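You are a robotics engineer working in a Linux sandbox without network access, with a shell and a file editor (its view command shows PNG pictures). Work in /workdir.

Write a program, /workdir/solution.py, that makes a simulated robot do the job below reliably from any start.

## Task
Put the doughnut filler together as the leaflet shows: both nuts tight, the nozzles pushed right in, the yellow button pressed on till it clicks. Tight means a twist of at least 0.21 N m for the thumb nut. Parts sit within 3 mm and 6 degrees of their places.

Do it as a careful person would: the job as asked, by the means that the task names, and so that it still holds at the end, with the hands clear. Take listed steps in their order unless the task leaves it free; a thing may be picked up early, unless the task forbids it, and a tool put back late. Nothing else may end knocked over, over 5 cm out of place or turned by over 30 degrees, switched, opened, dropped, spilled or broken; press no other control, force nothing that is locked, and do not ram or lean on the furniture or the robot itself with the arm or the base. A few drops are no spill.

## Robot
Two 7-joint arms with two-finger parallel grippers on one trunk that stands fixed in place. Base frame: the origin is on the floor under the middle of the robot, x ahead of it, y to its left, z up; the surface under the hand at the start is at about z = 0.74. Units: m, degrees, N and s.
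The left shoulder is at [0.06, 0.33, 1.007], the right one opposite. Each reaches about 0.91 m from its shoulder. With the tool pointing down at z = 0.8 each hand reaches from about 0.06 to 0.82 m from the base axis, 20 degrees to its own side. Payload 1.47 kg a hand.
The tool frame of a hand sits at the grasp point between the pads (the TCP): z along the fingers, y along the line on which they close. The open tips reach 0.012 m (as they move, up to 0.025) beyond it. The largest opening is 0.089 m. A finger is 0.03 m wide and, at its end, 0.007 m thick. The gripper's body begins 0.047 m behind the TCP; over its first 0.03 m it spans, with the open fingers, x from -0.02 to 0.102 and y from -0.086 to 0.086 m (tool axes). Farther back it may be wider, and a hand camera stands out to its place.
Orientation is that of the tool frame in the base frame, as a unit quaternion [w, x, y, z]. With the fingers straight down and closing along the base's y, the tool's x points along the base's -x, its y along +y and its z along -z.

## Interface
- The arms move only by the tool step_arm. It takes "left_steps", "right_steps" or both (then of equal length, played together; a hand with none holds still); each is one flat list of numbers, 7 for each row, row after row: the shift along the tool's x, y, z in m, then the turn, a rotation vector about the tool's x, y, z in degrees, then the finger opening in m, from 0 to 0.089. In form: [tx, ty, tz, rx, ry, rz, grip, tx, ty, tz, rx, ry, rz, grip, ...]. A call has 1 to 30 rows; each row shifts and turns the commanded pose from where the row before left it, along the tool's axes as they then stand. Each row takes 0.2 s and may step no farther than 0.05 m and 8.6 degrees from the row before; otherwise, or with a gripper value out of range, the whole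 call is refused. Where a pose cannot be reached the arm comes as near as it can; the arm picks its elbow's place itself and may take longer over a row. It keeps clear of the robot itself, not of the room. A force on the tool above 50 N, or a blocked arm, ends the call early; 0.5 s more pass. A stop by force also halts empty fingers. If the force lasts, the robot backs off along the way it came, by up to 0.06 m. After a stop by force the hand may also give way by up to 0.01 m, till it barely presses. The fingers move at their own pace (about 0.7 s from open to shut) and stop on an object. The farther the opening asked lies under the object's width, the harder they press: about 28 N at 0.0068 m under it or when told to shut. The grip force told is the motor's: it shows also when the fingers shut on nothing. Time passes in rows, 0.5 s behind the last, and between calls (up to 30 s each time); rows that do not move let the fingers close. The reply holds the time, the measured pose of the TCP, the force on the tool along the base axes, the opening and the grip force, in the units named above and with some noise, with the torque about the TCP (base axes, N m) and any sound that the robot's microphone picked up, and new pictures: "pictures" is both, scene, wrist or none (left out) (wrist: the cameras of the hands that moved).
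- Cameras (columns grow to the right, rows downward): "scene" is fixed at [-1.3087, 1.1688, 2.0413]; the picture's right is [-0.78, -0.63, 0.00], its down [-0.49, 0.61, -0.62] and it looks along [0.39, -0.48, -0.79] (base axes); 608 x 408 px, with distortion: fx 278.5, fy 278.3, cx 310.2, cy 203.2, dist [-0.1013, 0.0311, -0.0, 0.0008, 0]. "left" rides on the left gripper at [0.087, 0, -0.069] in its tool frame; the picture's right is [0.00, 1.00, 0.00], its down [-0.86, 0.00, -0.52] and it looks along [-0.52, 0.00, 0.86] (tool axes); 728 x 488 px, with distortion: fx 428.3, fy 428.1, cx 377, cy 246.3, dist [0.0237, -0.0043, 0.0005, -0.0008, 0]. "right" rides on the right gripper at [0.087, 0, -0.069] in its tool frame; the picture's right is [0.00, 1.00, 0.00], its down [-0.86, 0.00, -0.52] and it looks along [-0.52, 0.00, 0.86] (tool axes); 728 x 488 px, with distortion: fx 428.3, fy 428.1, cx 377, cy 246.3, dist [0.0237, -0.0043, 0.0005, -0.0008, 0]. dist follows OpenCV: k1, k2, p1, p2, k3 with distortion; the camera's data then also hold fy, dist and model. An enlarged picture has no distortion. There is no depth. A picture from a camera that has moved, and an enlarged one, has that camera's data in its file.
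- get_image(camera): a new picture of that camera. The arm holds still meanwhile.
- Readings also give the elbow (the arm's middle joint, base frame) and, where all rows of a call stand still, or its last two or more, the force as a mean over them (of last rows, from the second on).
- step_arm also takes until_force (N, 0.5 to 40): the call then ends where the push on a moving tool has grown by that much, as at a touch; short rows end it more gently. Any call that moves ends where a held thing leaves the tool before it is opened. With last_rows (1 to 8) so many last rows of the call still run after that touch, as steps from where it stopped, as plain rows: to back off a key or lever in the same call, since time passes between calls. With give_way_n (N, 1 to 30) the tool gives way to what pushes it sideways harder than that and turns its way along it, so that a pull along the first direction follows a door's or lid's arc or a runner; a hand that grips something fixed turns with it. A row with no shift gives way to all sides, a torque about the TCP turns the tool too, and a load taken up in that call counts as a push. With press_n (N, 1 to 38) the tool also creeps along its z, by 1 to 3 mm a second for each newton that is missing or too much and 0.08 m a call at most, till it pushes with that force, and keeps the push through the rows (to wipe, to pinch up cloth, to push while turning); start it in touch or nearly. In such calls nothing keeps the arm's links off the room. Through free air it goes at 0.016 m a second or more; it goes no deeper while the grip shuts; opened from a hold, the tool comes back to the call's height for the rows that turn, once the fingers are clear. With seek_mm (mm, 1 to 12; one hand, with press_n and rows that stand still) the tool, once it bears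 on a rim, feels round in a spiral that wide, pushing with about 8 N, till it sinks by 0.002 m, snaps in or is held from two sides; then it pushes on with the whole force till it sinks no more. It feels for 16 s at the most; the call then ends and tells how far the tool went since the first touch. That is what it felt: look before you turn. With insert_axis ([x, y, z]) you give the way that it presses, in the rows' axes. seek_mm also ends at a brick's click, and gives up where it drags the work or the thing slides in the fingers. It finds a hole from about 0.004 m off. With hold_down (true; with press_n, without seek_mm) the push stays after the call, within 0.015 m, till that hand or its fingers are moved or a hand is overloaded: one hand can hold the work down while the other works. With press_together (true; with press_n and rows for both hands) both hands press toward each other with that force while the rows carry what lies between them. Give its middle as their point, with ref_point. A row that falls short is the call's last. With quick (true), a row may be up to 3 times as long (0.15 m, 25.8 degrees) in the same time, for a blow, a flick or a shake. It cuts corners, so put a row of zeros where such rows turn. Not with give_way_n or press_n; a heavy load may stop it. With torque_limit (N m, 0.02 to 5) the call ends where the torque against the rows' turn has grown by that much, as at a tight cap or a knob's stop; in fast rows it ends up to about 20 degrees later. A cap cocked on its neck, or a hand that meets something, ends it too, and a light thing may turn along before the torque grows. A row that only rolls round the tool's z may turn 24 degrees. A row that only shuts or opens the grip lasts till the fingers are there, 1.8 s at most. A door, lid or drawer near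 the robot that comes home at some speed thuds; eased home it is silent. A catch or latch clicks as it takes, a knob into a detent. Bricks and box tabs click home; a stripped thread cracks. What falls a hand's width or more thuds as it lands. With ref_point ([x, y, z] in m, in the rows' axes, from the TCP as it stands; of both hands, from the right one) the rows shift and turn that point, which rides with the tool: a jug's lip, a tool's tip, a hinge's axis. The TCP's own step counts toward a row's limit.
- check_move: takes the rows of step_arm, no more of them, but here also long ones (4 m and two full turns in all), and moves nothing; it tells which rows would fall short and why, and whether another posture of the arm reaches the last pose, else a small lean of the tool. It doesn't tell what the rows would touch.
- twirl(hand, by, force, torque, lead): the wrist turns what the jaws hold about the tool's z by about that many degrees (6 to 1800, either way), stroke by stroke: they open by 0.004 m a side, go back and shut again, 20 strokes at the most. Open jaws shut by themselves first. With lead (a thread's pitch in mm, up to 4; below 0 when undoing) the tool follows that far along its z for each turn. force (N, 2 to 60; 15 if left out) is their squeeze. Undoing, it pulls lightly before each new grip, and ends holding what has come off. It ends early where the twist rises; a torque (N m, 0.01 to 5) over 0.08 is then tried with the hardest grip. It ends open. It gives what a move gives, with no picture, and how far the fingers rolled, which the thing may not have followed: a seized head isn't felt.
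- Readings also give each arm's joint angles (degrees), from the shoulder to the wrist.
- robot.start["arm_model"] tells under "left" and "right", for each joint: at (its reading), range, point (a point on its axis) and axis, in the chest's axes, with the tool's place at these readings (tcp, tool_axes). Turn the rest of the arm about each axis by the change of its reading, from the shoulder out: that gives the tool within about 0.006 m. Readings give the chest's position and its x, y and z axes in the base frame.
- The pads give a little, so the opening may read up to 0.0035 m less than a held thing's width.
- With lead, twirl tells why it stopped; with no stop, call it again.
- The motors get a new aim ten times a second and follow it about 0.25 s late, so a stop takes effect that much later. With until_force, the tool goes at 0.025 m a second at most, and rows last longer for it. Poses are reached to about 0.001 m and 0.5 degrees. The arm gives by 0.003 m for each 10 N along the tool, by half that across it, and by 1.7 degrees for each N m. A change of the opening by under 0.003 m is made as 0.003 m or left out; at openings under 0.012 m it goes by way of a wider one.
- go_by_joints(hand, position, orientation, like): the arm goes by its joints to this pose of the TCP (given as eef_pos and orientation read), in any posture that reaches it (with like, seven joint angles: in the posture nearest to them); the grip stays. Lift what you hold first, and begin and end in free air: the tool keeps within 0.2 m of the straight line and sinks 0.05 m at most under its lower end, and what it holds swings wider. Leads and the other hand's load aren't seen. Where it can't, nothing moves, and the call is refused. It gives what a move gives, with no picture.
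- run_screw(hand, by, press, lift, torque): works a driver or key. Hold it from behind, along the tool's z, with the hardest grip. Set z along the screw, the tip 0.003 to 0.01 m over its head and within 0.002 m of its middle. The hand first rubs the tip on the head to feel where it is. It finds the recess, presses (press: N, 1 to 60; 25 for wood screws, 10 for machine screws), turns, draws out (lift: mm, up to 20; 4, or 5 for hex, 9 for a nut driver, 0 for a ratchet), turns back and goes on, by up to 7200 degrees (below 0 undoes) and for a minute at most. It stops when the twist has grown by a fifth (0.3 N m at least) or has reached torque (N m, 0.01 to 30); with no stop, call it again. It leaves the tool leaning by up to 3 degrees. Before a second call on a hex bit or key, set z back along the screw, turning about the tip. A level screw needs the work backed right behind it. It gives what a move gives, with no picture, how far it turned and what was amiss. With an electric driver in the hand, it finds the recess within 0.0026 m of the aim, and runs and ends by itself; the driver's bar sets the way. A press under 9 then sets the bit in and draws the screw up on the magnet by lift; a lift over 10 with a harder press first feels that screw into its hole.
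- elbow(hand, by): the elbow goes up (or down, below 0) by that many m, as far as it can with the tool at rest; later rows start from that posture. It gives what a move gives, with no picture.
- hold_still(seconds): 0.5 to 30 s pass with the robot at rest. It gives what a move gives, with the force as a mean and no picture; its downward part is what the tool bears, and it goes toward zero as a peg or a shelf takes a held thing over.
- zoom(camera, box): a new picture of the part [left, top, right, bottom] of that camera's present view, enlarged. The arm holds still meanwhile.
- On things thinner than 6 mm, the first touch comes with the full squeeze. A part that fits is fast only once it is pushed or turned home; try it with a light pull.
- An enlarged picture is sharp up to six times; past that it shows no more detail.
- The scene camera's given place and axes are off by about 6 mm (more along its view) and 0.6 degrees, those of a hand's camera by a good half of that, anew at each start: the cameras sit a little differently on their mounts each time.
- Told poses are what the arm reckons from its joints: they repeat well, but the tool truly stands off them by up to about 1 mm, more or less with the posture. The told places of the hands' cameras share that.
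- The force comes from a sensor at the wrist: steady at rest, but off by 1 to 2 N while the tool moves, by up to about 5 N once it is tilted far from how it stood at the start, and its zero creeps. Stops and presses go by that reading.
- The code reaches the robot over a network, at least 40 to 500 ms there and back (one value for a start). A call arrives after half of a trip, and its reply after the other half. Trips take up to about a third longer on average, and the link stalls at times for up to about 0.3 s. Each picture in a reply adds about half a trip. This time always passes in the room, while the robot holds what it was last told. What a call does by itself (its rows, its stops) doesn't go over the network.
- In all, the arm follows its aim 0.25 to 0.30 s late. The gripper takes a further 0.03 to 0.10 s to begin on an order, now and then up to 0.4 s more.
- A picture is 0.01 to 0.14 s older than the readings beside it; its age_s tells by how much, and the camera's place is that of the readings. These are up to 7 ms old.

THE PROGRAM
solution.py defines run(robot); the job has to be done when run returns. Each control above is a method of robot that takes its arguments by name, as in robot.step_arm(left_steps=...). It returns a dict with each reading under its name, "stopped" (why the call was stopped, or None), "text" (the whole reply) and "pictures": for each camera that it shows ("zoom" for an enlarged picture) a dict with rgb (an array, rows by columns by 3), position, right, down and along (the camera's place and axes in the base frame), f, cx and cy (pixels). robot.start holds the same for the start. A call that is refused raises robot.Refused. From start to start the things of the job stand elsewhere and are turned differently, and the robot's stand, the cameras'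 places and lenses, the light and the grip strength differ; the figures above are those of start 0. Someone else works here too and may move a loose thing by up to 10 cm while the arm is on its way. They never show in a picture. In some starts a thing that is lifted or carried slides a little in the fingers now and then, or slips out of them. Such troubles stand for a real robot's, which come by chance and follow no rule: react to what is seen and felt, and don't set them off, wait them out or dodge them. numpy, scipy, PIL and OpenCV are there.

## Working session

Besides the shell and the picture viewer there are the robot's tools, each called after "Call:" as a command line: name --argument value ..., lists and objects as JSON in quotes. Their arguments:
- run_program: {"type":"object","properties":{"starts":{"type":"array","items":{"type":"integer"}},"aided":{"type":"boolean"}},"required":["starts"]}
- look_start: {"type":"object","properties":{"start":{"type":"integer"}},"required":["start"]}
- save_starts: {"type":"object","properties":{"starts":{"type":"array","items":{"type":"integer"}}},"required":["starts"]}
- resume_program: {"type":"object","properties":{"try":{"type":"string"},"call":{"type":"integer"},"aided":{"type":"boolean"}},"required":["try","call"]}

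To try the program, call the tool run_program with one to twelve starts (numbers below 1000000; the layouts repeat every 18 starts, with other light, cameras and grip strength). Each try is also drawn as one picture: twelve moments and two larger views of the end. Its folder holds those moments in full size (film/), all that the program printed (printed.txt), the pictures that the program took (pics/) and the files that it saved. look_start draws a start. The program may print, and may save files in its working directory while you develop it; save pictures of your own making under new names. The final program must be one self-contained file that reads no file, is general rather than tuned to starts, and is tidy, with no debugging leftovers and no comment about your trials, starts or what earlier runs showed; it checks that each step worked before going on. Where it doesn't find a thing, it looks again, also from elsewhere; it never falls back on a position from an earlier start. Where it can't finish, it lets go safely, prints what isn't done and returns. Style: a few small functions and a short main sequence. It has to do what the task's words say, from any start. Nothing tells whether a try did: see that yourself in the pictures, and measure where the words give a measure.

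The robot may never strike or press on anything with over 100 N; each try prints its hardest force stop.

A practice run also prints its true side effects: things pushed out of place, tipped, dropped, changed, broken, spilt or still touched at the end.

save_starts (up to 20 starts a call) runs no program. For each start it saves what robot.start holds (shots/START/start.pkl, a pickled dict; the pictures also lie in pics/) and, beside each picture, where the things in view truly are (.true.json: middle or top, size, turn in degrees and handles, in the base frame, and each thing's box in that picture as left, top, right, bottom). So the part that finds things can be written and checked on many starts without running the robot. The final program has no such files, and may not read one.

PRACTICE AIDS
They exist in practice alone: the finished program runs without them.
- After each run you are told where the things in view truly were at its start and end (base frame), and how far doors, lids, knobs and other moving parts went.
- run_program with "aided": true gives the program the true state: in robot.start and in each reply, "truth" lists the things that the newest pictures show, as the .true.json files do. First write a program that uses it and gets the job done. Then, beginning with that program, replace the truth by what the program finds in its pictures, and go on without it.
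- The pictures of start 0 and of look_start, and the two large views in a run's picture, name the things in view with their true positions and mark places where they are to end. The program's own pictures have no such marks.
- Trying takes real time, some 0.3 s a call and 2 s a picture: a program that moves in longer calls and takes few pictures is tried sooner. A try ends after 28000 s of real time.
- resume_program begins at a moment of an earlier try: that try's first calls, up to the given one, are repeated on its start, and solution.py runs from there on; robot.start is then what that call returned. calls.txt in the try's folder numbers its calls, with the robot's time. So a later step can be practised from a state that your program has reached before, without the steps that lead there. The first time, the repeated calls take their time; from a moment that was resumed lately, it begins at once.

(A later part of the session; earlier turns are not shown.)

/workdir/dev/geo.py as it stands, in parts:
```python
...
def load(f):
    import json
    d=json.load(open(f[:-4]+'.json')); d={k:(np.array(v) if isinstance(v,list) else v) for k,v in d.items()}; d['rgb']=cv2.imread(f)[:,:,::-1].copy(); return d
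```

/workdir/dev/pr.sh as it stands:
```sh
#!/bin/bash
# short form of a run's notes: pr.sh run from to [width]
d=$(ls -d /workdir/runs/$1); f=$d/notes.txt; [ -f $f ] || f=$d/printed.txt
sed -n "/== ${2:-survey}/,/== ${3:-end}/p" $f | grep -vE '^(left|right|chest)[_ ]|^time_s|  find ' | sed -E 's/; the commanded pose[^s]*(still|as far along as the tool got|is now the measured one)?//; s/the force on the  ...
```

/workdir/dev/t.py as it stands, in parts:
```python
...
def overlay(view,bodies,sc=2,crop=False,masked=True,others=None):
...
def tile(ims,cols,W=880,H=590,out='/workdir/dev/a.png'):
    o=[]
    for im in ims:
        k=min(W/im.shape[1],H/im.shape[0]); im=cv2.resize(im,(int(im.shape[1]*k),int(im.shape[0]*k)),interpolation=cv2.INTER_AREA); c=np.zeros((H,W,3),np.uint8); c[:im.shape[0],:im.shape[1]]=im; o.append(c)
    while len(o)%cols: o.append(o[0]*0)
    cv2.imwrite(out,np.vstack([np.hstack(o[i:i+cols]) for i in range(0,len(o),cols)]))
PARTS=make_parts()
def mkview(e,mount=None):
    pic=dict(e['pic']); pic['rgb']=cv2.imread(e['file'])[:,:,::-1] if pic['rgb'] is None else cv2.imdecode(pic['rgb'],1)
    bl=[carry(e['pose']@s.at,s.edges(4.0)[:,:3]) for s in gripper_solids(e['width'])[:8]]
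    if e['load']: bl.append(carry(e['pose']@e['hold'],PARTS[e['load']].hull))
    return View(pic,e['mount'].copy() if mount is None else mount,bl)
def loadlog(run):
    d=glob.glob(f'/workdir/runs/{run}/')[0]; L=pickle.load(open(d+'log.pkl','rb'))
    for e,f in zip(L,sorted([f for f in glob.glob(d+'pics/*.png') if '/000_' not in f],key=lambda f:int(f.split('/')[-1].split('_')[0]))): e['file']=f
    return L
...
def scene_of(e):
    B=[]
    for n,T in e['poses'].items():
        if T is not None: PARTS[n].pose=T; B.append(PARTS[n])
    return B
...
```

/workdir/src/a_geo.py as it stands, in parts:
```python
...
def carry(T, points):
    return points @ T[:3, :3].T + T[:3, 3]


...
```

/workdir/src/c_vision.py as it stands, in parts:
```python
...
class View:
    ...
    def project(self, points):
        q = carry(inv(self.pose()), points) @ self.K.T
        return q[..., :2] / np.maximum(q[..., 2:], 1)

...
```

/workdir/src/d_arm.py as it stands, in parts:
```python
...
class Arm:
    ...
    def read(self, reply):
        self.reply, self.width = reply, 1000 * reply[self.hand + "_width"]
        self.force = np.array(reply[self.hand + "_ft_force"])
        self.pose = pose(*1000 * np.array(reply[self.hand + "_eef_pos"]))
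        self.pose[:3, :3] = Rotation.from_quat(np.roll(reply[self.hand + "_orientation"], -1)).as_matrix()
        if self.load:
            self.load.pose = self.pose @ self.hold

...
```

View /workdir/dev/a.png

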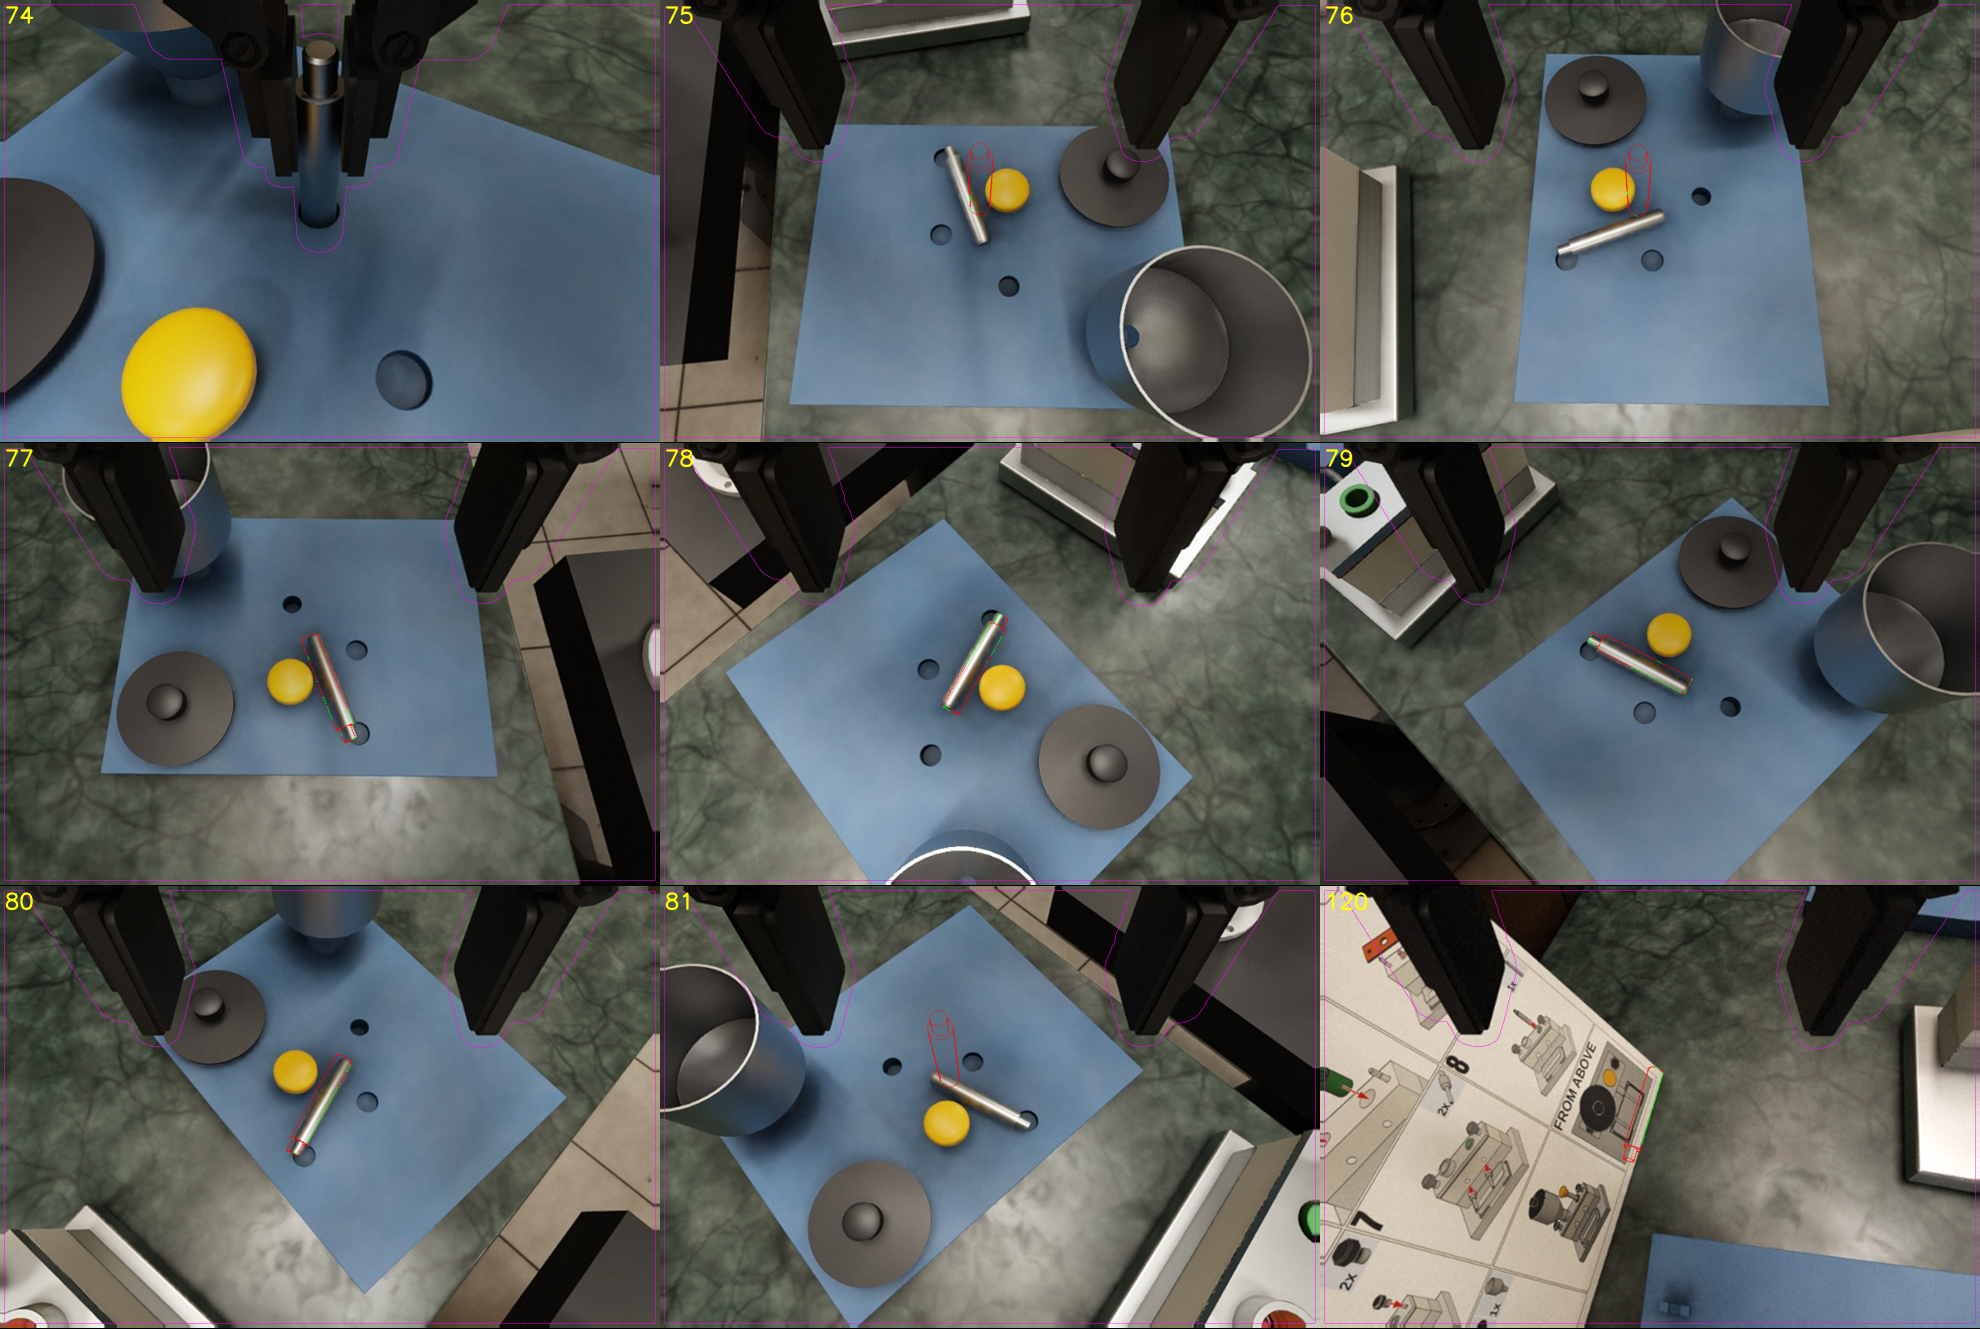

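```bash
cd /workdir; cat src/c_vision.py
```

```text
# ---------------------------------------------------------------- seeing

FLAT = np.array([4, 4, 0, 0, 0, 3.0])    # how far a fit may move a resting thing: x, y, z and three turns
LOOSE = np.array([4, 4, 6, 8, 8, 8.0])
ARM_ERROR = np.array([0.4, 0.4, 0.4, 0.04, 0.04, 0.04])
RAY_STEPS = np.array([1.5, 3, 5, 8, 12, 17, 23, 30, 40, 52, 66, 82, 100, 125, 150])
CLUTTER = 0.8
OFFSETS = np.arange(-16, 16.1, 0.25)     # pixels across an edge


class View:
    """An undistorted hand-camera picture.

    `mount` is that camera's correction, shared by its views; `blockers` are point clouds that hide the table.
    """

    def __init__(self, picture, mount, blockers):
        self.K = np.array([[picture["f"], 0, picture["cx"]], [0, picture["fy"], picture["cy"]], [0, 0, 1]])
        self.told, self.mount = pose(*1000 * np.array(picture["position"])), mount
        axes = np.c_[picture["right"], picture["down"], picture["along"]]
        self.told[:3, :3] = Rotation.from_matrix(axes).as_matrix()
        rgb = np.ascontiguousarray(picture["rgb"])
        maps = cv2.initUndistortRectifyMap(self.K, np.array(picture["dist"]), None, self.K, rgb.shape[1::-1], cv2.CV_32F)
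        self.rgb = cv2.remap(rgb, *maps, cv2.INTER_CUBIC, borderMode=cv2.BORDER_REPLICATE)
        smooth = cv2.GaussianBlur(self.rgb.astype(np.float32), (0, 0), 0.6)
        self.slopes = [(2 * cv2.Sobel(smooth, cv2.CV_32F, *d)).astype(np.int16) for d in ((1, 0), (0, 1))]
        self.inside = np.pad(np.ones(np.subtract(rgb.shape[:2], 10), np.uint8), 5)
        hidden = np.zeros_like(self.inside)
        for points in blockers:
            self.cover(hidden, points)
        self.open, self.responses = self.inside * (1 - hidden), {}

    def cover(self, mask, points):
        ahead = points[carry(inv(self.told), points)[:, 2] > 10]
        if len(ahead):
            outline = cv2.convexHull(self.project(ahead).astype(np.int32))
            cv2.fillConvexPoly(mask, outline, 1)
            cv2.polylines(mask, [outline], True, 1, 16)

    def unmasked(self):
        """The same picture with nothing hidden, for a look at what the hand holds."""
        view = copy.copy(self)
        view.open, view.responses = self.inside, {}
        return view

    def pose(self):
        return self.told @ twisted(self.mount)

    def project(self, points):
        q = carry(inv(self.pose()), points) @ self.K.T
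        return q[..., :2] / np.maximum(q[..., 2:], 1)

    def pick(self, image, uv, *channel):
        """The image's values at these pixels; those outside get the border's."""
        u, v = [np.clip(uv[..., i] + 0.5, 0, image.shape[1 - i] - 1).astype(int) for i in (0, 1)]
        return image[(v, u) + channel]

    def outline(self, body, place, others=(), sparse=1, faint=False):
        """The body's edge points that face the camera unhidden, and the edges' normals in the picture."""
        eye = self.pose()[:3, 3]
        edges = body.edges(sparse * body.spacing, carry(inv(place), eye))
        if faint:
            edges = np.vstack([edges, body.edges(body.spacing)])
        points, tangents = carry(place, edges[:, :3]), edges[:, 3:] @ place[:3, :3].T
        rays = points[:, None] + unit(eye - points)[:, None] * RAY_STEPS[:, None]
        depth = np.min([body.distance(rays, place)] + [o.distance(rays) for o in others if o is not body], axis=0)
        along = self.project(points + 0.1 * tangents) - self.project(points)
        seen = (depth.min(1) > -0.1) & (norm(np.cross(tangents, unit(eye - points)), axis=1) > 0.3)
        return points[seen], unit(along[seen, ::-1] * [-1, 1])

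    def ignore(self, bodies, screens):
        """Wipes out the edges of known bodies, and all that the screens cover."""
        known = np.zeros_like(self.open)
        for body in bodies:
            points, normals = self.outline(body, body.pose, bodies, faint=True)
            uv, along = self.project(points), normals[:, ::-1] * [-1, 1] * body.spacing
            cv2.polylines(known, np.int32(np.stack([uv - along, uv + along], 1) + 0.5), False, 1, 4)
        for body in screens:
            self.cover(known, carry(body.pose, body.hull))
        self.open, self.responses = self.open * (1 - known), {}
        self.slopes = [slope * self.open[..., None] for slope in self.slopes]

    def response(self, spread):
        """For eight directions, one under the other: how clear an edge lies within `spread` pixels, and the mask."""
        if spread not in self.responses:
            gx, gy = np.float32(self.slopes) / 16
            angle = np.arctan2(2 * (gx * gy).sum(2), (gx * gx - gy * gy).sum(2)) / 2
            strength = np.clip(np.sqrt((gx * gx + gy * gy).sum(2)) / 14 - 0.2, 0, 1)
            disc = cv2.getStructuringElement(cv2.MORPH_ELLIPSE, (2 * spread + 1,) * 2)
            layers = [cv2.dilate(strength * (np.abs(np.cos(angle - k * np.pi / 8)) > 0.96), disc) for k in range(8)]
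            layers = [np.dstack([layer - CLUTTER * cv2.blur(layer, (61, 61)), np.ones_like(layer)]) for layer in layers]
            self.responses[spread] = np.vstack(np.int8(100 * np.array(layers)) * np.int8(self.open[..., None]))
        return self.responses[spread]

    def evidence(self, body, place, poses, blur):
        """For each of these poses near `place`: how many outline points lie near edges, and how many there are.

        Points out of sight count only in part.
        """
        points, normals = self.outline(body, place, sparse=2)
        if not len(points):
            return np.zeros((len(poses), 2))
        spread = int(np.clip(blur * self.K[0, 0] / norm((self.pose() - place)[:3, 3]), 1, 6))
        local = inv(place) @ np.c_[points, np.ones(len(points))].T
        u, v, depth = (np.float32(self.K @ inv(self.pose())[:3] @ poses) @ np.float32(local)).transpose(1, 0, 2)
        layer = np.float32(np.round(np.arctan2(normals[:, 1], normals[:, 0]) * 8 / np.pi) % 8 * len(self.open))
        found = cv2.remap(self.response(spread).view(np.uint8), u / depth,
                          np.clip(v / depth, 0, len(self.open) - 1) + layer, cv2.INTER_NEAREST).view(np.int8)
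        return np.c_[found[..., 0].sum(1), 0.7 * found[..., 1].sum(1) + 30 * len(points)] / 100

    def probe(self, body, others):
        """For each edge point in sight: its place, how its picture moves with it, and the edges at OFFSETS."""
        points, normals = self.outline(body, body.pose, others)
        seen = self.pick(self.open, self.project(points)) > 0
        points, normals = points[seen], normals[seen]
        if not len(points):
            return points, points, np.zeros((0, len(OFFSETS)))
        uv, tangents = self.project(points), normals[:, ::-1] * [-1, 1]
        probes = uv[:, None] + normals[:, None] * OFFSETS[:, None]
        slope = np.stack([sum(cv2.remap(g, (probes + k * tangents[:, None]).astype(np.float32), None, cv2.INTER_CUBIC)
                              for k in (-1.5, 0, 1.5)) / 48 for g in self.slopes], -1)
        across, along = [norm(np.einsum("nscd,nd->nsc", slope, d), axis=2) for d in (normals, tangents)]
        strength = np.maximum(across - 1.5 * along, 0) * (across >= maximum_filter1d(across, 5))
        strength[:, [0, -1]] = 0
        motion = np.stack([((self.project(points + 0.1 * e) - uv) * normals).sum(1) for e in np.eye(3)], 1) / 0.1
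        return points, motion, strength ** 2 / (strength ** 2 + 25)


def jacobian(frame, points, motion):
    """How edge points move in the picture as they are shifted and turned in this frame."""
    motion = motion @ frame[:3, :3]
    return np.c_[motion, np.radians(np.cross(carry(inv(frame), points), motion))]


def move(body, frame, delta):
    body.pose = frame @ twisted(delta) @ inv(frame) @ body.pose


def best_guess(J, edges, slack):
    """Tries many parameters within about `slack` of zero for those that put most points on edges."""
    random, best = np.random.default_rng(0), np.zeros((1, len(slack)))
    for pixels, blur in ((7, 1.8), (2, 1.2), (0.7, 0.8)):
        spread = np.linalg.cholesky(inv(J.T @ J / len(J) / pixels ** 2 * len(slack) / 2 + np.diag(slack ** -2.0)))
        tries = best[:, None] + random.normal(size=(len(best), 3000 // len(best), len(slack))) @ spread.T
        tries = np.vstack([best, *tries])
        gaps = np.arange(-12, 13) / 4
        worth = np.max([np.roll(edges, int(4 * g), 1) * np.exp(-0.5 * (g / blur) ** 2) for g in gaps], axis=0)
        worth[:, [0, -1]] = 0
        at = np.clip((tries @ J.T - OFFSETS[0]) * 4 + 0.5, 0, len(OFFSETS) - 1).astype(int)
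        score = worth[np.arange(len(J)), at].mean(1) - 0.004 * ((tries / slack) ** 2).sum(1)
        best = tries[np.argsort(-score)[:12]]
    return best[0]


def refine(J, edges, step, so_far, slack, reaches=(1.2, 1.0, 0.8, 0.7, 0.7)):
    """Least squares on the nearest edges; returns the step and how well each point then lies on an edge."""
    for reach in reaches:
        worth = edges * np.exp(-0.5 * ((OFFSETS - (J @ step)[:, None]) / reach) ** 2)
        weighted = J.T * worth.max(1)
        step = np.linalg.solve(weighted @ J + np.diag(slack ** -2.0),
                               weighted @ OFFSETS[worth.argmax(1)] - so_far / slack ** 2)
    return step, worth.max(1)


def fit(bodies, views, slack=FLAT, others=(), frame=None, least=8):
    """Moves the bodies as one onto the pictures' edges.

    Returns how well they fit, from 0 to 1, or NaN if fewer than `least` of their edge points are in sight.
    """
    frame = pose(*bodies[0].centre()) if frame is None else frame
    slack, total = np.maximum(slack, 1e-3), np.zeros(6)
    for first in (True, False):
        found = [view.probe(body, [*bodies, *others]) for view in views for body in bodies]
        points, motion, edges = map(np.concatenate, zip(*found))
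        if len(points) < (least if first else 1):
            return np.nan
        J, some = jacobian(frame, points, motion), slice(None, None, 1 + len(points) // 500)
        step = best_guess(J[some], edges[some], slack) if first else np.zeros(6)
        step, worth = refine(J, edges, step, total, slack)
        total += step
        for body in bodies:
            move(body, frame, step)
    return worth.sum() / (len(worth) + 5)


def calibrate(bodies, views):
    """Finds one camera's mount, and the resting bodies' places, from where each view alone puts each body."""
    slack = np.r_[3, 3, 5, 0.3, 0.3, 0.3, np.tile(2 * FLAT, len(bodies)), np.tile(ARM_ERROR, len(views))] + 1e-3
    rows, misses = [], []
    for (i, body), (j, view) in itertools.product(enumerate(bodies, 1), enumerate(views, 1 + len(bodies))):
        points, motion, edges = view.probe(body, bodies)
        if len(points) < 100:
            continue
        own, free = jacobian(pose(*body.centre()), points, motion), np.array([6, 6, 6, 0.3, 0.3, 1.0])
        step, worth = refine(own, edges, best_guess(own, edges, free), 0, free)
        if worth.mean() > 0.35:
            J = np.zeros((len(points), len(slack)))
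            J[:, :6] = J[:, 6 * j:6 * j + 6] = -jacobian(view.pose(), points, motion)
            J[:, 6 * i:6 * i + 6] = own
            rows.append(J * np.sqrt(worth)[:, None])
            misses.append(own @ step * np.sqrt(worth))
    if len(rows) < 3:
        raise Setback("a hand camera could not be calibrated")
    J, so_far = np.vstack(rows), np.r_[views[0].mount, np.zeros(len(slack) - 6)]
    step = np.linalg.solve(J.T @ J + np.diag(slack ** -2.0), J.T @ np.concatenate(misses) - so_far / slack ** 2)
    views[0].mount += step[:6]
    for body, delta in zip(bodies, step[6:].reshape(-1, 6)):
        move(body, pose(*body.centre()), delta)


def likeness(body, views, place, poses, blur):
    """How well the body's outline lies on edges, to within `blur` mm, at each of these poses near `place`."""
    on_edges, count = sum(view.evidence(body, place, poses, blur) for view in views).T
    return on_edges / (count + 15)


def scan(body, views, places, span, step, ground=None):
    """Slides the body over a grid round each place, resting on the relief `ground` if there is one.

    Returns (likeness, pose) for the best few spots of each place, best first.
    """
    ticks = np.arange(-span, span + 0.1, step)
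    ranked = []
    for place in places:
        poses = np.tile(place, (len(ticks) ** 2, 1, 1))
        poses[:, :2, 3] += list(itertools.product(ticks, ticks))
        if ground is not None:
            feet = carry(place, body.hull[::1 + len(body.hull) // 60]) + (poses - place)[:, None, :3, 3]
            poses[:, 2, 3] += (ground[tuple(cell(feet).T[::-1])].T - feet[..., 2]).max(1)
        scores = likeness(body, views, place, poses, step / 2)
        peaks = np.flatnonzero(scores == cv2.dilate(scores.reshape(len(ticks), -1), np.ones((5, 5))).ravel())
        ranked += [(scores[i], poses[i]) for i in peaks[np.argsort(-scores[peaks])[:5]]]
    return sorted(ranked, key=lambda item: -item[0])


def climb(body, views, place):
    """Jiggles a rough pose in all six ways toward a better likeness; returns both."""
    random = np.random.default_rng(0)
    for blur in (3.5, 3.5, 2.5, 1.5, 1.5):
        steps = random.normal(size=(1000, 6)) * random.random((1000, 1)) * blur * np.repeat([2, 120 / max(body.radius, 25)], 3)
        turns = Rotation.from_rotvec(steps[:, 3:], degrees=True).as_matrix()
        poses = np.tile(place, (len(steps), 1, 1))
        poses[:, :3, :3] = turns @ place[:3, :3]
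        poses[:, :3, 3] += steps[:, :3] + (place - poses)[:, :3, :3] @ body.middle
        sunk = TABLE - (poses[:, 2, :3] @ body.hull.T).min(1) - poses[:, 2, 3]
        scores = likeness(body, views, place, poses, blur) - 0.03 * np.maximum(sunk - 1, 0)
        place = poses[scores.argmax()]
    return scores.max(), place


def hues(rgb):
    """Hue in degrees from -60 to 300, or NaN where the colour is pale or dark."""
    hsv = cv2.cvtColor(rgb.reshape(1, -1, 3).astype(np.float32), cv2.COLOR_RGB2HSV)[0]
    return np.where((hsv[:, 1] > 0.2) & (hsv[:, 2] > 35), (hsv[:, 0] + 60) % 360 - 60, np.nan)


def blueness(rgb):
    red, green, blue = np.log(rgb).T
    return np.minimum(blue - red, 2 * (blue - green))


def blue_boards(views):
    """Rough poses of the two blue drying boards, the left one first."""
    x, y = np.mgrid[150:1050:5, -900:1000:5]
    points = np.c_[x.ravel(), y.ravel(), np.full(x.size, TABLE + BOARD_TOP)]
    votes = np.zeros(x.size)
    for view in views:
        cast = np.median(np.vstack([other.rgb[other.open > 0][::50] for other in views if other.mount is view.mount]), axis=0)
        uv = view.project(points)
        colour = view.pick(cv2.blur(view.rgb, (3, 3)), uv) + 8.0
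        votes += view.pick(view.open, uv) * np.where((blueness(colour) > 0.08) & (blueness(colour / (cast + 8)) > 0.18), 1, -0.5)
    blue = cv2.morphologyEx((votes > 0).reshape(x.shape).astype(np.uint8), cv2.MORPH_OPEN, np.ones((2, 2)))
    blue = cv2.morphologyEx(blue, cv2.MORPH_CLOSE, np.ones((11, 11)))
    matches = []
    for yaw in range(0, 180, 3):
        a, b, _ = np.abs(np.mgrid[-250:251:5, -250:251:5, :1].reshape(3, -1).T @ pose(yaw=yaw)[:3, :3]).T
        edge = np.maximum(a - 125, b - 165).reshape(101, 101)
        overlap = cv2.filter2D(np.float32(blue), -1, np.select([edge < 0, edge < 30], [1, -0.5]), borderType=0)
        matches += [(overlap.flat[i], yaw, i) for i in np.flatnonzero(overlap == cv2.dilate(overlap, np.ones((41, 41))))
                    if overlap.flat[i] > 1500]
    boards = []
    for _, yaw, i in sorted(matches, reverse=True):
        if all(norm(points[i, :2] - board[:2, 3]) > 240 for board in boards):
            boards.append(pose(*points[i, :2], TABLE, yaw))
    return sorted(boards[:2], key=lambda T: -T[1, 3])
```

```bash
cd /workdir; export OMP_NUM_THREADS=1; ls dev; cat > /tmp/q.py <<'E'
exec(open('/workdir/dev/t.py').read())
L=loadlog('029_start204'); B=scene_of(L[79]); p=PARTS['plunger']
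tile([overlay(mkview(L[i]),[p],6,True,others=B) for i in (75,76,77,78,79,80)],3,600,520)
E
python3 /tmp/q.py
```

```text
a.png
b.png
ba.py
build.sh
c.png
cal13.pkl
calv.py
corr_left.npy
corr_right.npy
dims.py
drop.py
ed.py
f2.py
fitdims.py
geo.py
h1.py
kin.py
lay.py
lib0.py
m1.py
m2.py
m3.py
m4.py
mem.log
mk.py
mock.py
mont.py
o1.txt
o2.txt
ov0.png
ov1.png
ov2.png
pr.sh
r1.py
r2.py
r3.py
r4.py
r5.py
r6.py
r7.py
st.py
t.py
t1.py
t2.py
t3.py
t4.py
t5.py
t6.py
t7.py
w1.py
w2.py
w3.py
w4.py
w5.py
why.py
x1.py
x2.py
x3.py
x4.py
x5.py
x6.py
y1.py
z1.py
z2.py
```

View /workdir/dev/a.png

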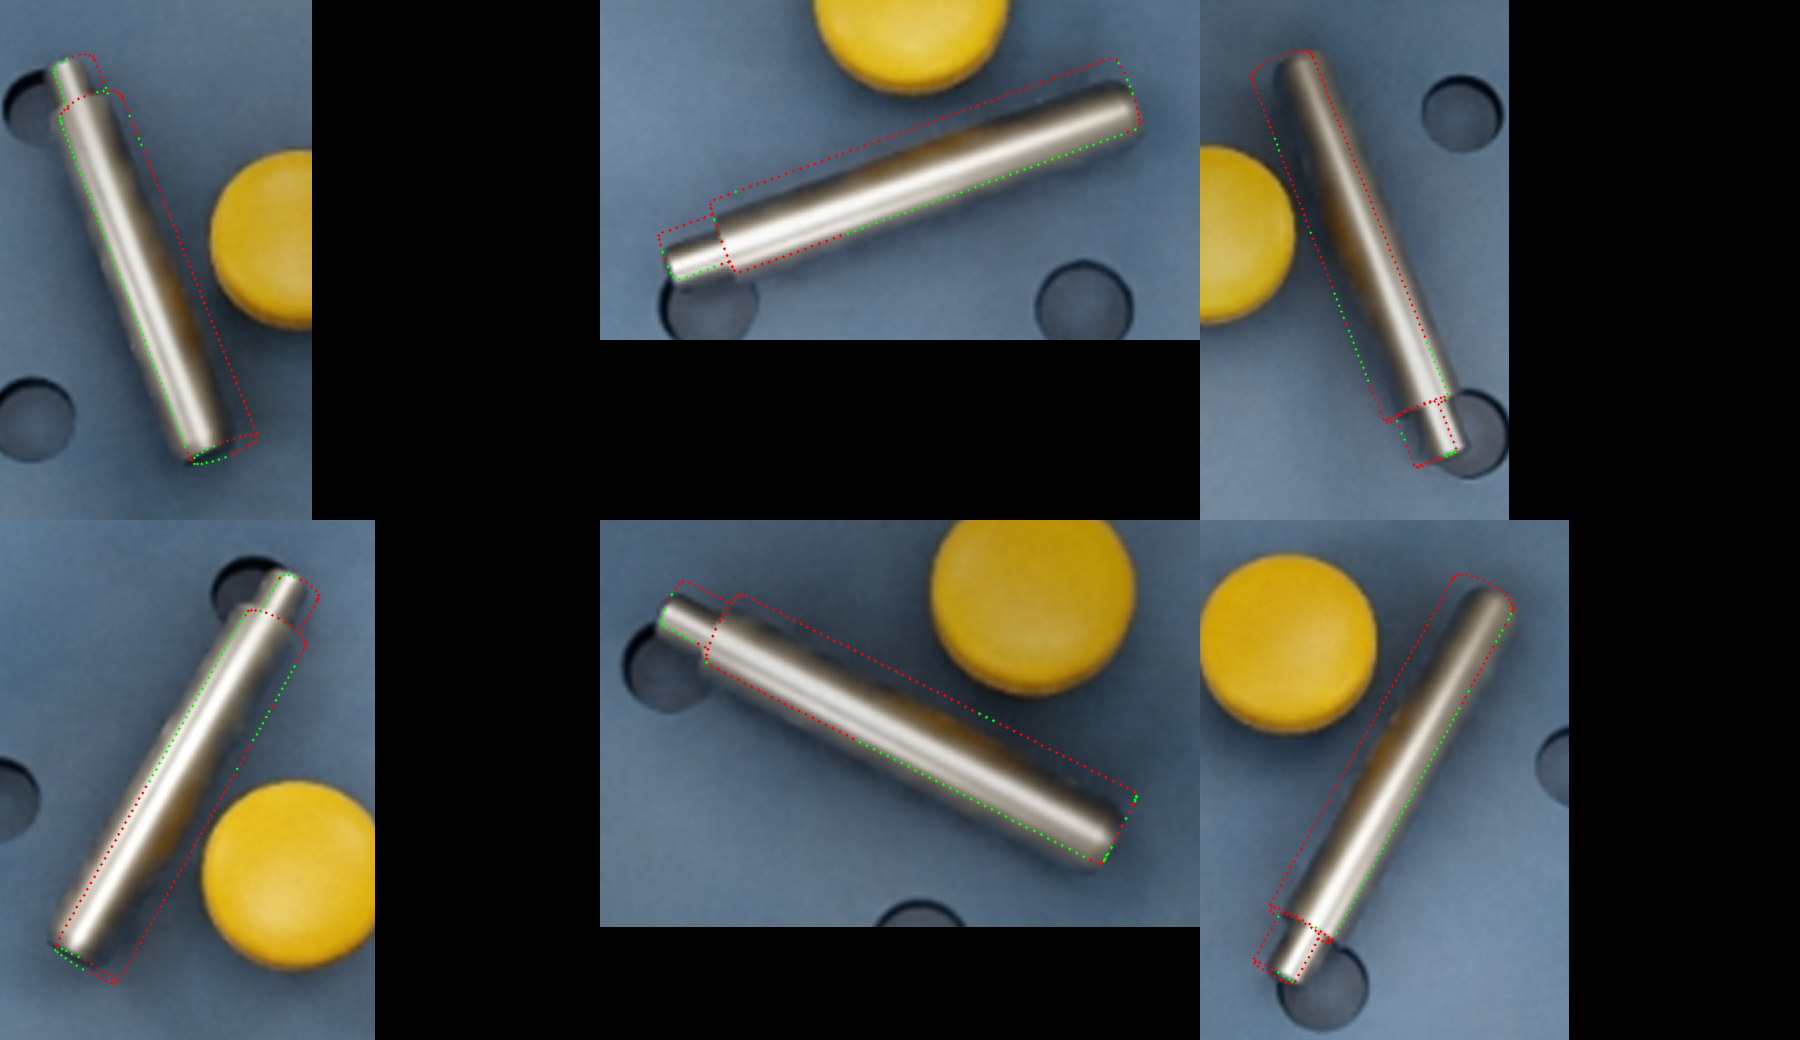

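```bash
cd /workdir; export OMP_NUM_THREADS=1; ls shots; cat > /tmp/q.py <<'E'
import json,glob,numpy as np
np.set_printoptions(precision=0,suppress=True,linewidth=200)
for s in range(18):
    T={}
    for f in glob.glob(f'/workdir/shots/{s}/pics/*.true.json'):
        j=json.load(open(f)); j=j if isinstance(j,list) else j.get('things',j)
        for t in j: T[(t['name'],tuple(t.get('middle',t.get('top'))))]=t
    if s==0: print([t for t in T.values() if 'leaflet' in t['name']])
    B=[t for t in T.values() if t['name']=='drying board']; b=max(B,key=lambda t:t['middle'][2])
    for t in T.values():
        if 'leaflet' in t['name']:
            print(s,np.array(t['middle'])*1000,np.array(t['size'])*1000,t.get('turn'),'| board',np.array(b['middle'])*1000,b.get('turn'))
E
python3 /tmp/q.py
```

```text
0
1
10
11
12
13
14
15
16
17
2
3
4
5
6
7
8
9Traceback (most recent call last):
  File "/tmp/q.py", line 7, in <module>
    for t in j: T[(t['name'],tuple(t.get('middle',t.get('top'))))]=t
                             ~~~~~^^^^^^^^^^^^^^^^^^^^^^^^^^^^^^
TypeError: 'NoneType' object is not iterable
```

```bash
cd /workdir; dev/pr.sh 029_start208 valve end 190 | grep -v peck | head -120
```

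```text
[91 240s] == valve 12:59:05 cpu 84
[96 258s] pick valve right lean 15 view 29 q 0.74 moved [-0.23 -0.45 0. -0. 0. 0. ]
[99 262s] gripped 11.9 21.1 force [-0.2 -0.3 -0.1] off [ 0.09 0.41 0.45 0.15 -0.02 0.08]
[100 263s] held view 30 q 0.28 side [-0. 0.25 -0. -0.05 -0. -0. ] seen [-0.27 -0.02 -0.2 0. 0.48 0.01]
[101 264s] lifted 11.9 force [ 0. -0.1 -0.4]
[103 271s] carried [ 98. 87. 105. 105. 105. 108. 160. 167. 160. 168.] off 1.6 [ 8. 46.3 36. 71.9 -32.3 55.6 20.7]
[104 272s] machine view [31] q 0.60 moved [ 1.19 -1.21 1.58 0.13]
[104 272s] host q 0.79 moved [ 0.05 0.04 -0. -0.03]
[104 272s] hold view 31 q 0.17 0.34 slid 0.5 [ 0.08 0.14 0.42 -0.04 0.09 -0.12]
[106 276s] lowered False short -0.3 off [ 0.15 -0.29 0.04 0.08 0.19 0.09] [-0.2 -0.4 2.6] [-0.07, 0.03, 0.01] 
[109 280s] machine view [32] q 0.58 moved [0.11 0.11 0.19 0.01]
[109 280s] placed view [32] q 0.63 misfit [0.48 1.59 1.38]
[109 280s] == sleeve 12:59:55 cpu 93
[113 286s] pick sleeve right lean 0 view 33 q 0.45 moved [-0.25 -0.15 0. 0. 0. 0. ]
[115 290s] met stopped in row 7 (right hand): FORCEs on the row's line, as far along as the tool got [ 1.2 -0.44 -12.71 0.51 0.73 0.33]
[115 290s] SETBACK the fingers met something on the way to the sleeve [ 656.47 -403.41 762. -77.5 0. -0. ]
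[118 293s] go: off by 2.5
[126 308s] FIND sleeve 0.94 round [ 656.47 -403.41] at [ 656.58 -403.29 777.8 ] [ 0. -0. 0.]
[129 314s] pick sleeve right lean 0 view 37 q 0.68 moved [-0.23 -0.46 0. 0. -0. 0. ]
[132 318s] gripped 25.1 21.2 force [-0.2 0.1 0.2] off [ 0.41 -0.16 -0.11 0.21 0.02 0.16]
[133 319s] held view 38 q 0.51 side [-0. -0.29 -0. -0.04 -0. 0. ] seen [ 0.98 0.17 -1.23 0. -0.55 0.02]
[134 321s] lifted 25.1 force [-0.1 -0.3 0. ]
[136 328s] carried [ 95. 129. 139. 129. 107. 107. 79. 141. 184. 184.] off 0.3 [ 31.8 51.3 -15.1 49.1 12. 80.6 53.8]
[137 329s] machine view [39] q 0.50 moved [-1.49 0.35 -1.19 -0.12]
[137 329s] host q 0.72 moved [ 1.33 -0.01 0. -0.02]
[137 329s] hold view 39 q 0.39 0.50 slid 0.5 [-0.23 -0.21 0.37 -0. 0.23 0.03]
[139 332s] machine view [39, 40] q 0.54 moved [0.13 0.05 1.01 0.08]
[139 332s] host q 0.72 moved [ 0.1 -0.08 0. -0.03]
[139 332s] hold view 40 q 0.45 0.47 slid 0.7 [-0.71 -0.07 0.17 0. 1.24 -0.05]
[141 336s] lowered False short -0.2 off [-0.18 0.61 -0. 0.12 -0.05 -0.05] [ 0.1 -0.1 1.8] [-0.03, 0.05, 0.01] 
[144 339s] machine view [41] q 0.56 moved [ 0.16 0.15 -0.25 -0. ]
[144 339s] placed view [41] q 0.65 misfit [0.45 1.35 1.47]
[144 339s] == gasket 13:01:05 cpu 99
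[149 356s] pick gasket left lean 0 view 42 q 0.67 moved [-0.01 1.12 0. 0.04 -0. 0. ]
[152 360s] gripped 52.1 21.1 force [-0.2 -0.3 1.3] off [-0.29 -0.03 0.11 0.13 -0.24 0.08]
[153 361s] held view 43 q 0.78 side [-0. 0.2 -0. -0.11 -0. 0. ] seen [ 0. 0.05 -0.63 0.17 0.04 -0.02]
[154 363s] SETBACK the gasket slipped out of the fingers [536.42 279.69 800. -90.74 0. -0. ]
[164 381s] FIND gasket 0.88 round [536.42 279.69] at [536.82 280.25 772.74] [-90.93 0.1 -0.12]
[167 394s] pick gasket left lean 0 view 47 q 0.74 moved [-0.25 0.21 -0. -0. 0. 0. ]
[170 398s] gripped 52.1 21.1 force [-0.4 0. 0.7] off [-0.05 0.51 -0.01 0.2 0.06 -0.11]
[171 399s] held view 48 q 0.80 side [ 0. 0.82 0. 0.24 -0. 0. ] seen [-0.35 0.02 0.53 0.12 -0.05 -0.01]
[172 401s] lifted 52.1 force [ 0.3 0.2 -0.5]
[174 406s] carried [ 81. 74. 136. 161. 161. 163. 163.] off 1.1 [ 35.8 50.4 -18.1 53.6 14.1 77.7 122.4]
[175 407s] machine view [49] q 0.68 moved [-0.49 1.29 -0.55 0.18]
[175 407s] hold view 49 q 0.50 0.71 slid 0.5 [ 0.06 0.18 0.35 0.11 -0.05 0.02]
[177 412s] lowered False short -0.3 off [-0.09 0.34 0. 0.06 0.1 0.1 ] [-0.7 0.9 1.2] [-0.05, -0.02, -0.02] 
[180 415s] machine view [50] q 0.62 moved [ 0.34 -0.67 1.13 -0.21]
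[180 415s] placed view [50] q 0.85 misfit [ 0.86 -0.16 0.12]
[180 415s] == plate 13:02:31 cpu 111
[184 427s] pick plate left lean 15 view 51 q 0.57 moved [-0.72 0.75 0. 0.03 0. -0. ]
[187 431s] gripped 55.9 23.2 force [-0.6 0.8 0.9] off [-0.45 0.58 0.03 -0.05 -0.13 -0.13]
[188 432s] held view 52 q 0.69 side [ 0. 0.87 -0. -0.1 0. -0. ] seen [-0.01 -0.02 -0.63 0.13 0.05 -0.01]
[189 433s] lifted 55.9 force [-0.6 0.4 -2.2]
[191 438s] carried [ 83. 117. 165. 165. 166. 164.] off 1.1 [ 20.5 42.2 5.9 69.2 9.4 60.4 -58.3]
[192 439s] machine view [53] q 0.65 moved [-0.65 0.88 -0.8 -0.14]
[192 439s] hold view 53 q 0.26 0.63 slid 0.5 [ 0.34 -0.28 -0.12 -0.01 -0.06 0.19]
[194 442s] lowered True short 21.0 off [ 0.11 -0.15 0.03 -0.15 -0.44 0.12] [-0.4 0.9 -2.1] [-0.12, -0.06, 0.0] 
[195 451s] sought True short 9.7 off [-0.61 1.03 -0.16 -0.53 4.11 -1.36] [-0.3 1. -0.4] [-0.03, -0.04, 0.01] 
[196 455s] waggled False short -0.7 off [-0.33 0.57 -0.09 -0.19 3.92 -0.8 ] [-2.4 1.8 3.4] [-0.07, -0.14, -0.21] 
[197 456s] go: off by 2.9
[200 459s] carried [170.] off 0.8 [ 20. 42.8 6.8 68.1 8.3 61.2 -57.7]
[201 460s] machine view [54] q 0.66 moved [ 0.28 -0.27 -0.68 0.02]
[201 460s] hold view 54 q 0.23 0.62 slid 6.6 [ 1.47 -0.24 -0.19 -0.16 -3.91 0.18]
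[203 464s] lowered True short 4.4 off [-0.12 -0.3 -0.04 -0.29 -0.51 0.01] [-0.7 0.6 -0.8] [-0.02, -0.07, 0.02] 
[204 469s] sought True short -0.6 off [ 0.19 0.68 0.07 -0.55 1.19 0.54] [ 0.5 1.5 -0.3] [-0.15, -0.17, 0.06] 
[207 472s] machine view [55] q 0.66 moved [-0.13 -0.98 -0.9 0.06]
[207 472s] placed view [55] q 0.66 misfit [0.68 2.73 1.37]
[214 489s] machine view [55, 56, 57, 58] q 0.54 moved [0.1 0.77 1.82 0.05]
[214 489s] placed view [55, 56, 57, 58] q 0.69 misfit [0.77 1.19 0.52]
[214 489s] == nut 1 13:04:47 cpu 117
[218 500s] pick nut 1 right lean 15 view 59 q 0.62 moved [ 0.01 -0.9 -0. 0.12 0. -0. ]
[221 505s] gripped 28.9 20.4 force [-0.2 -0.5 0.3] off [ 0.33 -0.14 0.15 0.1 -0.22 -0.15]
[222 506s] held view 60 q 0.34 side [-0. -0.45 -0. 0.11 -0. 0. ] seen [ 0.68 0. -0.7 -0. -0.19 -0. ]
[223 507s] lifted 28.9 force [-0.3 -0.2 -0.6]
[225 513s] carried [ 88. 79. 130. 169. 174. 185. 185.] off 0.8 [25.8 42.4 12.3 66.5 -7.8 57.4 -4. ]
[226 514s] machine view [61] q 0.56 moved [ 0.48 -1.81 0.14 0.3 ]
[226 514s] hold view 61 q 0.30 0.44 slid 1.5 [-0.54 0.25 1. 0.04 -0.7 0.15]
[228 517s] lowered True short -0.3 off [-0.12 0.17 -0.03 -0.26 -0.1 0.02] [0.4 0.2 0.4] [-0.06, 0.02, 0.0] 
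[235 532s] pick nut 1 left lean 0 view 62 q 0.57 moved [ 0.89 0.82 0. 0.08 -0. 0. ]
[238 537s] gripped 28.1 16.4 force [-0.2 0.1 0.2] off [0.28 0.02 0.14 0.07 0.27 0.07]
[239 578s] twirled fingers rolled: 720.0 | strokes: 5 at [ 1. 0.2 -2.7] 42.1 [-0.3 0. 0.3]
[241 628s] twirled fingers rolled: 720.0 | strokes: 5 at [ 1.3 0.3 -5.2] 42.1 [ 0. -0.2 -0.2]
[243 673s] twirled fingers rolled: 433.0 | strokes: 5 | stopped: the twist at the wrist rose to the torque asked for at [ 0.5 1. -6.3] 42.1 [-0.2 0.1 0.4]
[245 675s] machine view [63] q 0.46 moved [-0.33 1.76 -0.8 -0.5 ]
[245 675s] placed view [63] q 0.42 misfit [0.87 1.39 1.42]
[245 675s] == nut 2 13:10:11 cpu 121
[250 688s] pick nut 2 right lean 0 view 64 q 0.52 moved [ 0.2 -0.58 0. 0.18 -0. -0. ]
[253 693s] gripped 28.1 16.8 force [-0.2 0.2 -0.2] off [ 0.2 0.1 0.45 0.27 -0.03 -0.11]
[254 694s] held view 65 q 0.36 side [-0. 0.33 -0. 0.14 -0. -0. ] seen [-0.29 -0.06 -0.03 -0. -1.73 0.07]
[255 696s] lifted 28.1 force [-0.1 0.1 -0.8]
[257 702s] carried [ 88. 107. 107. 107. 89. 101. 151. 183. 197.] off 0.9 [ 30.1 49.1 -17.2 51. 13. 81.6 110.6]
[258 703s] machine view [66] q 0.53 moved [0.63 0.03 1.39 0.27]
[258 703s] hold view 66 q 0.20 0.37 slid 2.9 [ 1.7 -0.18 -1.4 0.03 1.08 0.05]
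[260 707s] lowered True short 8.5 off [-0.17 0.43 0. 0.01 0.06 0.04] [-0.4 -0.2 -0.1] [0.02, -0.03, 0.01] 
[261 711s] sought True short 2.6 off [ 1.3 1.54 -0.02 0.09 0.11 0.78] [-0.4 -0.8 0.5] [-0.02, -0.05, 0.01] 
[262 712s] lowered True short 2.6 off [ 1.3 1.54 -0.02 0.08 0.03 0.85] [ 0.1 -0.5 0. ] [0.02, -0.05, 0.02] 
[263 760s] twirled fingers rolled: 720.0 | strokes: 5 at [ 0.4 -0.3 2.7] 42.1 [-0.3 -0.3 -0.6]
[265 810s] twirled fingers rolled: 720.0 | strokes: 5 at [ 0.5 -0.3 -0.3] 42.1 [ 0. 0.1 -0.8]
[267 860s] twirled fingers rolled: 720.0 | strokes: 5 at [ 1.6 -0.1 -3.8] 42.1 [-0.3 -0.3 -0.6]
[269 910s] twirled fingers rolled: 720.0 | strokes: 5 at [ 1.6 0. -2.7] 42.1 [ 0.1 -0.3 -0.6]
[271 960s] twirled fingers rolled: 720.0 | strokes: 5 at [ 0.9 0.4 -5.4] 42.1 [-0.3 0.4 -0.8]
[272 961s] SETBACK the nut 2 did not get tight (None) [690.27 -79.29 862.87 161.21 0.83 -0.19]
[280 976s] FIND nut 2 0.59 round [690.05 -79.26] at [690.19 -77.11 877.24] [-76.94 -2.67 -0.82]
[283 990s] pick nut 2 right lean 3 view 70 q 0.48 moved [-0.55 0.23 0.03 -1.63 0.02 -0.08]
[286 994s] gripped 28.9 21.9 force [ 0.3 -0.1 -0.3] off [-0.16 -0.36 0.08 -0.04 0.09 0.18]
[287 1036s] twirled fingers rolled: 720.0 | strokes: 5 at [ 0.7 -0.1 0.1] 43.5 [ 0. -0.3 -1.1]
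[289 1086s] twirled fingers rolled: 720.0 | strokes: 5 at [ 0.1 -2.8 -0.3] 43.2 [-0.5 -0.5 -0.4]
[291 1137s] twirled fingers rolled: 720.0 | strokes: 5 at [ 0.7 -2.5 -4.1] 41.6 [ 0. -0.2 -0.6]
[293 1188s] twirled fingers rolled: 720.0 | strokes: 5 at [ 1.1 -2.2 -5.8] 41.300000000000004 [-0.4 0.1 -1.1]
[295 1238s] twirled fingers rolled: 720.0 | strokes: 5 at [ 0.6 -2. -5. ] 41.6 [-0.6 -1. -0.7]
[296 1239s] SETBACK the nut 2 did not get tight (None) [690.24 -77.25 862.36 -78.57 -2.67 -0.82]
[304 1254s] FIND nut 2 0.59 round [690.31 -76.52] at [690.55 -77.4 877.21] [-63.44 -3.09 -1.52]
[307 1267s] pick nut 2 right lean 3 view 74 q 0.41 moved [-0.3 0.16 0.02 -0.75 0.02 -0.04]
[310 1271s] gripped 28.9 21.8 force [-0.1 -0.5 -0.1] off [ 0.43 -0.04 -0.3 -0.15 0.07 0.04]
[311 1312s] twirled fingers rolled: 720.0 | strokes: 5 at [ 0.3 -0.2 1.3] 42.4 [-0.9 -0.6 -0.6]
[313 1362s] twirled fingers rolled: 720.0 | strokes: 6 at [ 0.1 -2.6 0.9] 43.2 [-0.6 -1.1 -0.8]
[315 1414s] twirled fingers rolled: 720.0 | strokes: 6 at [ 0.1 -1.9 -2.9] 42.1 [-0.3 -0.9 -1.2]
[317 1465s] twirled fingers rolled: 720.0 | strokes: 6 at [ 0.4 -1.4 -4.8] 42.1 [-0.3 -0.6 -0.9]
[319 1516s] twirled fingers rolled: 720.0 | strokes: 6 at [ 0.3 -2.7 -4.1] 42.1 [-0.4 -0.6 -1.1]
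[320 1518s] SETBACK the nut 2 did not get tight (None) [690.56 -77.96 862.34 -64.19 -3.09 -1.52]
```

```bash
cd /workdir; export OMP_NUM_THREADS=1; cat > /tmp/q.py <<'E'
exec(open('/workdir/dev/t.py').read())
L=loadlog('029_start208'); ims=[]
for i in (50,53,54,55,56,57,58,67,68):
    e=L[i]; v=mkview(e); B=scene_of(L[i+1]); b=PARTS['block']
    uv=v.project(carry(b.pose,np.vstack([b.hull,b.hull+[0,0,45]])))
    a=np.maximum(uv.min(0)-10,0).astype(int); c=(uv.max(0)+10).astype(int)
    im=cv2.resize(v.rgb[a[1]:c[1],a[0]:c[0],::-1][::-1,::-1],None,fx=4,fy=4,interpolation=cv2.INTER_CUBIC); cv2.putText(im,str(i),(10,80),0,3,(0,255,255),5); ims.append(im)
tile(ims,3,660,480)
E
python3 /tmp/q.py; python3 -c "
import json,glob
f=glob.glob('/workdir/shots/0/pics/*scene*.true.json')[0]; print(open(f).read()[:1500])"
```

```text
{"time_s": 0.0, "things": [{"name": "doughnut filler base", "centre": [0.385, -0.032, 0.804], "size": [0.22, 0.16, 0.127], "yaw": -142.0, "tilt": 0, "foot_top_z": [0.74, 0.867], "box": [226, 91, 255, 113]}, {"name": "drip pan", "centre": [0.275, -0.278, 0.772], "size": [0.12, 0.056, 0.02], "yaw": -94.0, "tilt": 0, "foot_top_z": [0.762, 0.782], "box": [263, 92, 273, 100]}, {"name": "pump block", "centre": [0.5, 0.26, 0.783], "size": [0.184, 0.056, 0.042], "yaw": -92.0, "tilt": 0, "foot_top_z": [0.762, 0.804], "box": [189, 106, 213, 124]}, {"name": "green sleeve", "centre": [0.343, -0.414, 0.778], "size": [0.025, 0.025, 0.032], "yaw": -94.0, "tilt": 0, "foot_top_z": [0.762, 0.794]}, {"name": "gasket", "centre": [0.312, 0.265, 0.771], "size": [0.184, 0.052, 0.003], "yaw": -92.0, "tilt": 0, "foot_top_z": [0.77, 0.773], "box": [204, 122, 219, 133]}, {"name": "head plate", "centre": [0.404, 0.263, 0.782], "size": [0.184, 0.056, 0.024], "yaw": -92.0, "tilt": 0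, "foot_top_z": [0.77, 0.794], "box": [197, 115, 216, 128]}, {"name": "custard hopper", "centre": [0.499, -0.414, 0.817], "size": [0.096, 0.094, 0.146], "yaw": -94.0, "tilt": 0, "foot_top_z": [0.744, 0.89], "box": [255, 67, 268, 84]}, {"name": "hopper lid", "centre": [0.509, -0.275, 0.78], "size": [0.098, 0.098, 0.037], "yaw": -94.0, "tilt": 0, "foot_top_z": [0.762, 0.799], "box": [245, 84, 256, 91]}, {"name": "plunger", "centre": [0.407, -0.368, 0.792], "size": [0.015, 0.015, 0.097], "yaw": -94.0, "tilt": 0, "foot_top_z": [0.7
```

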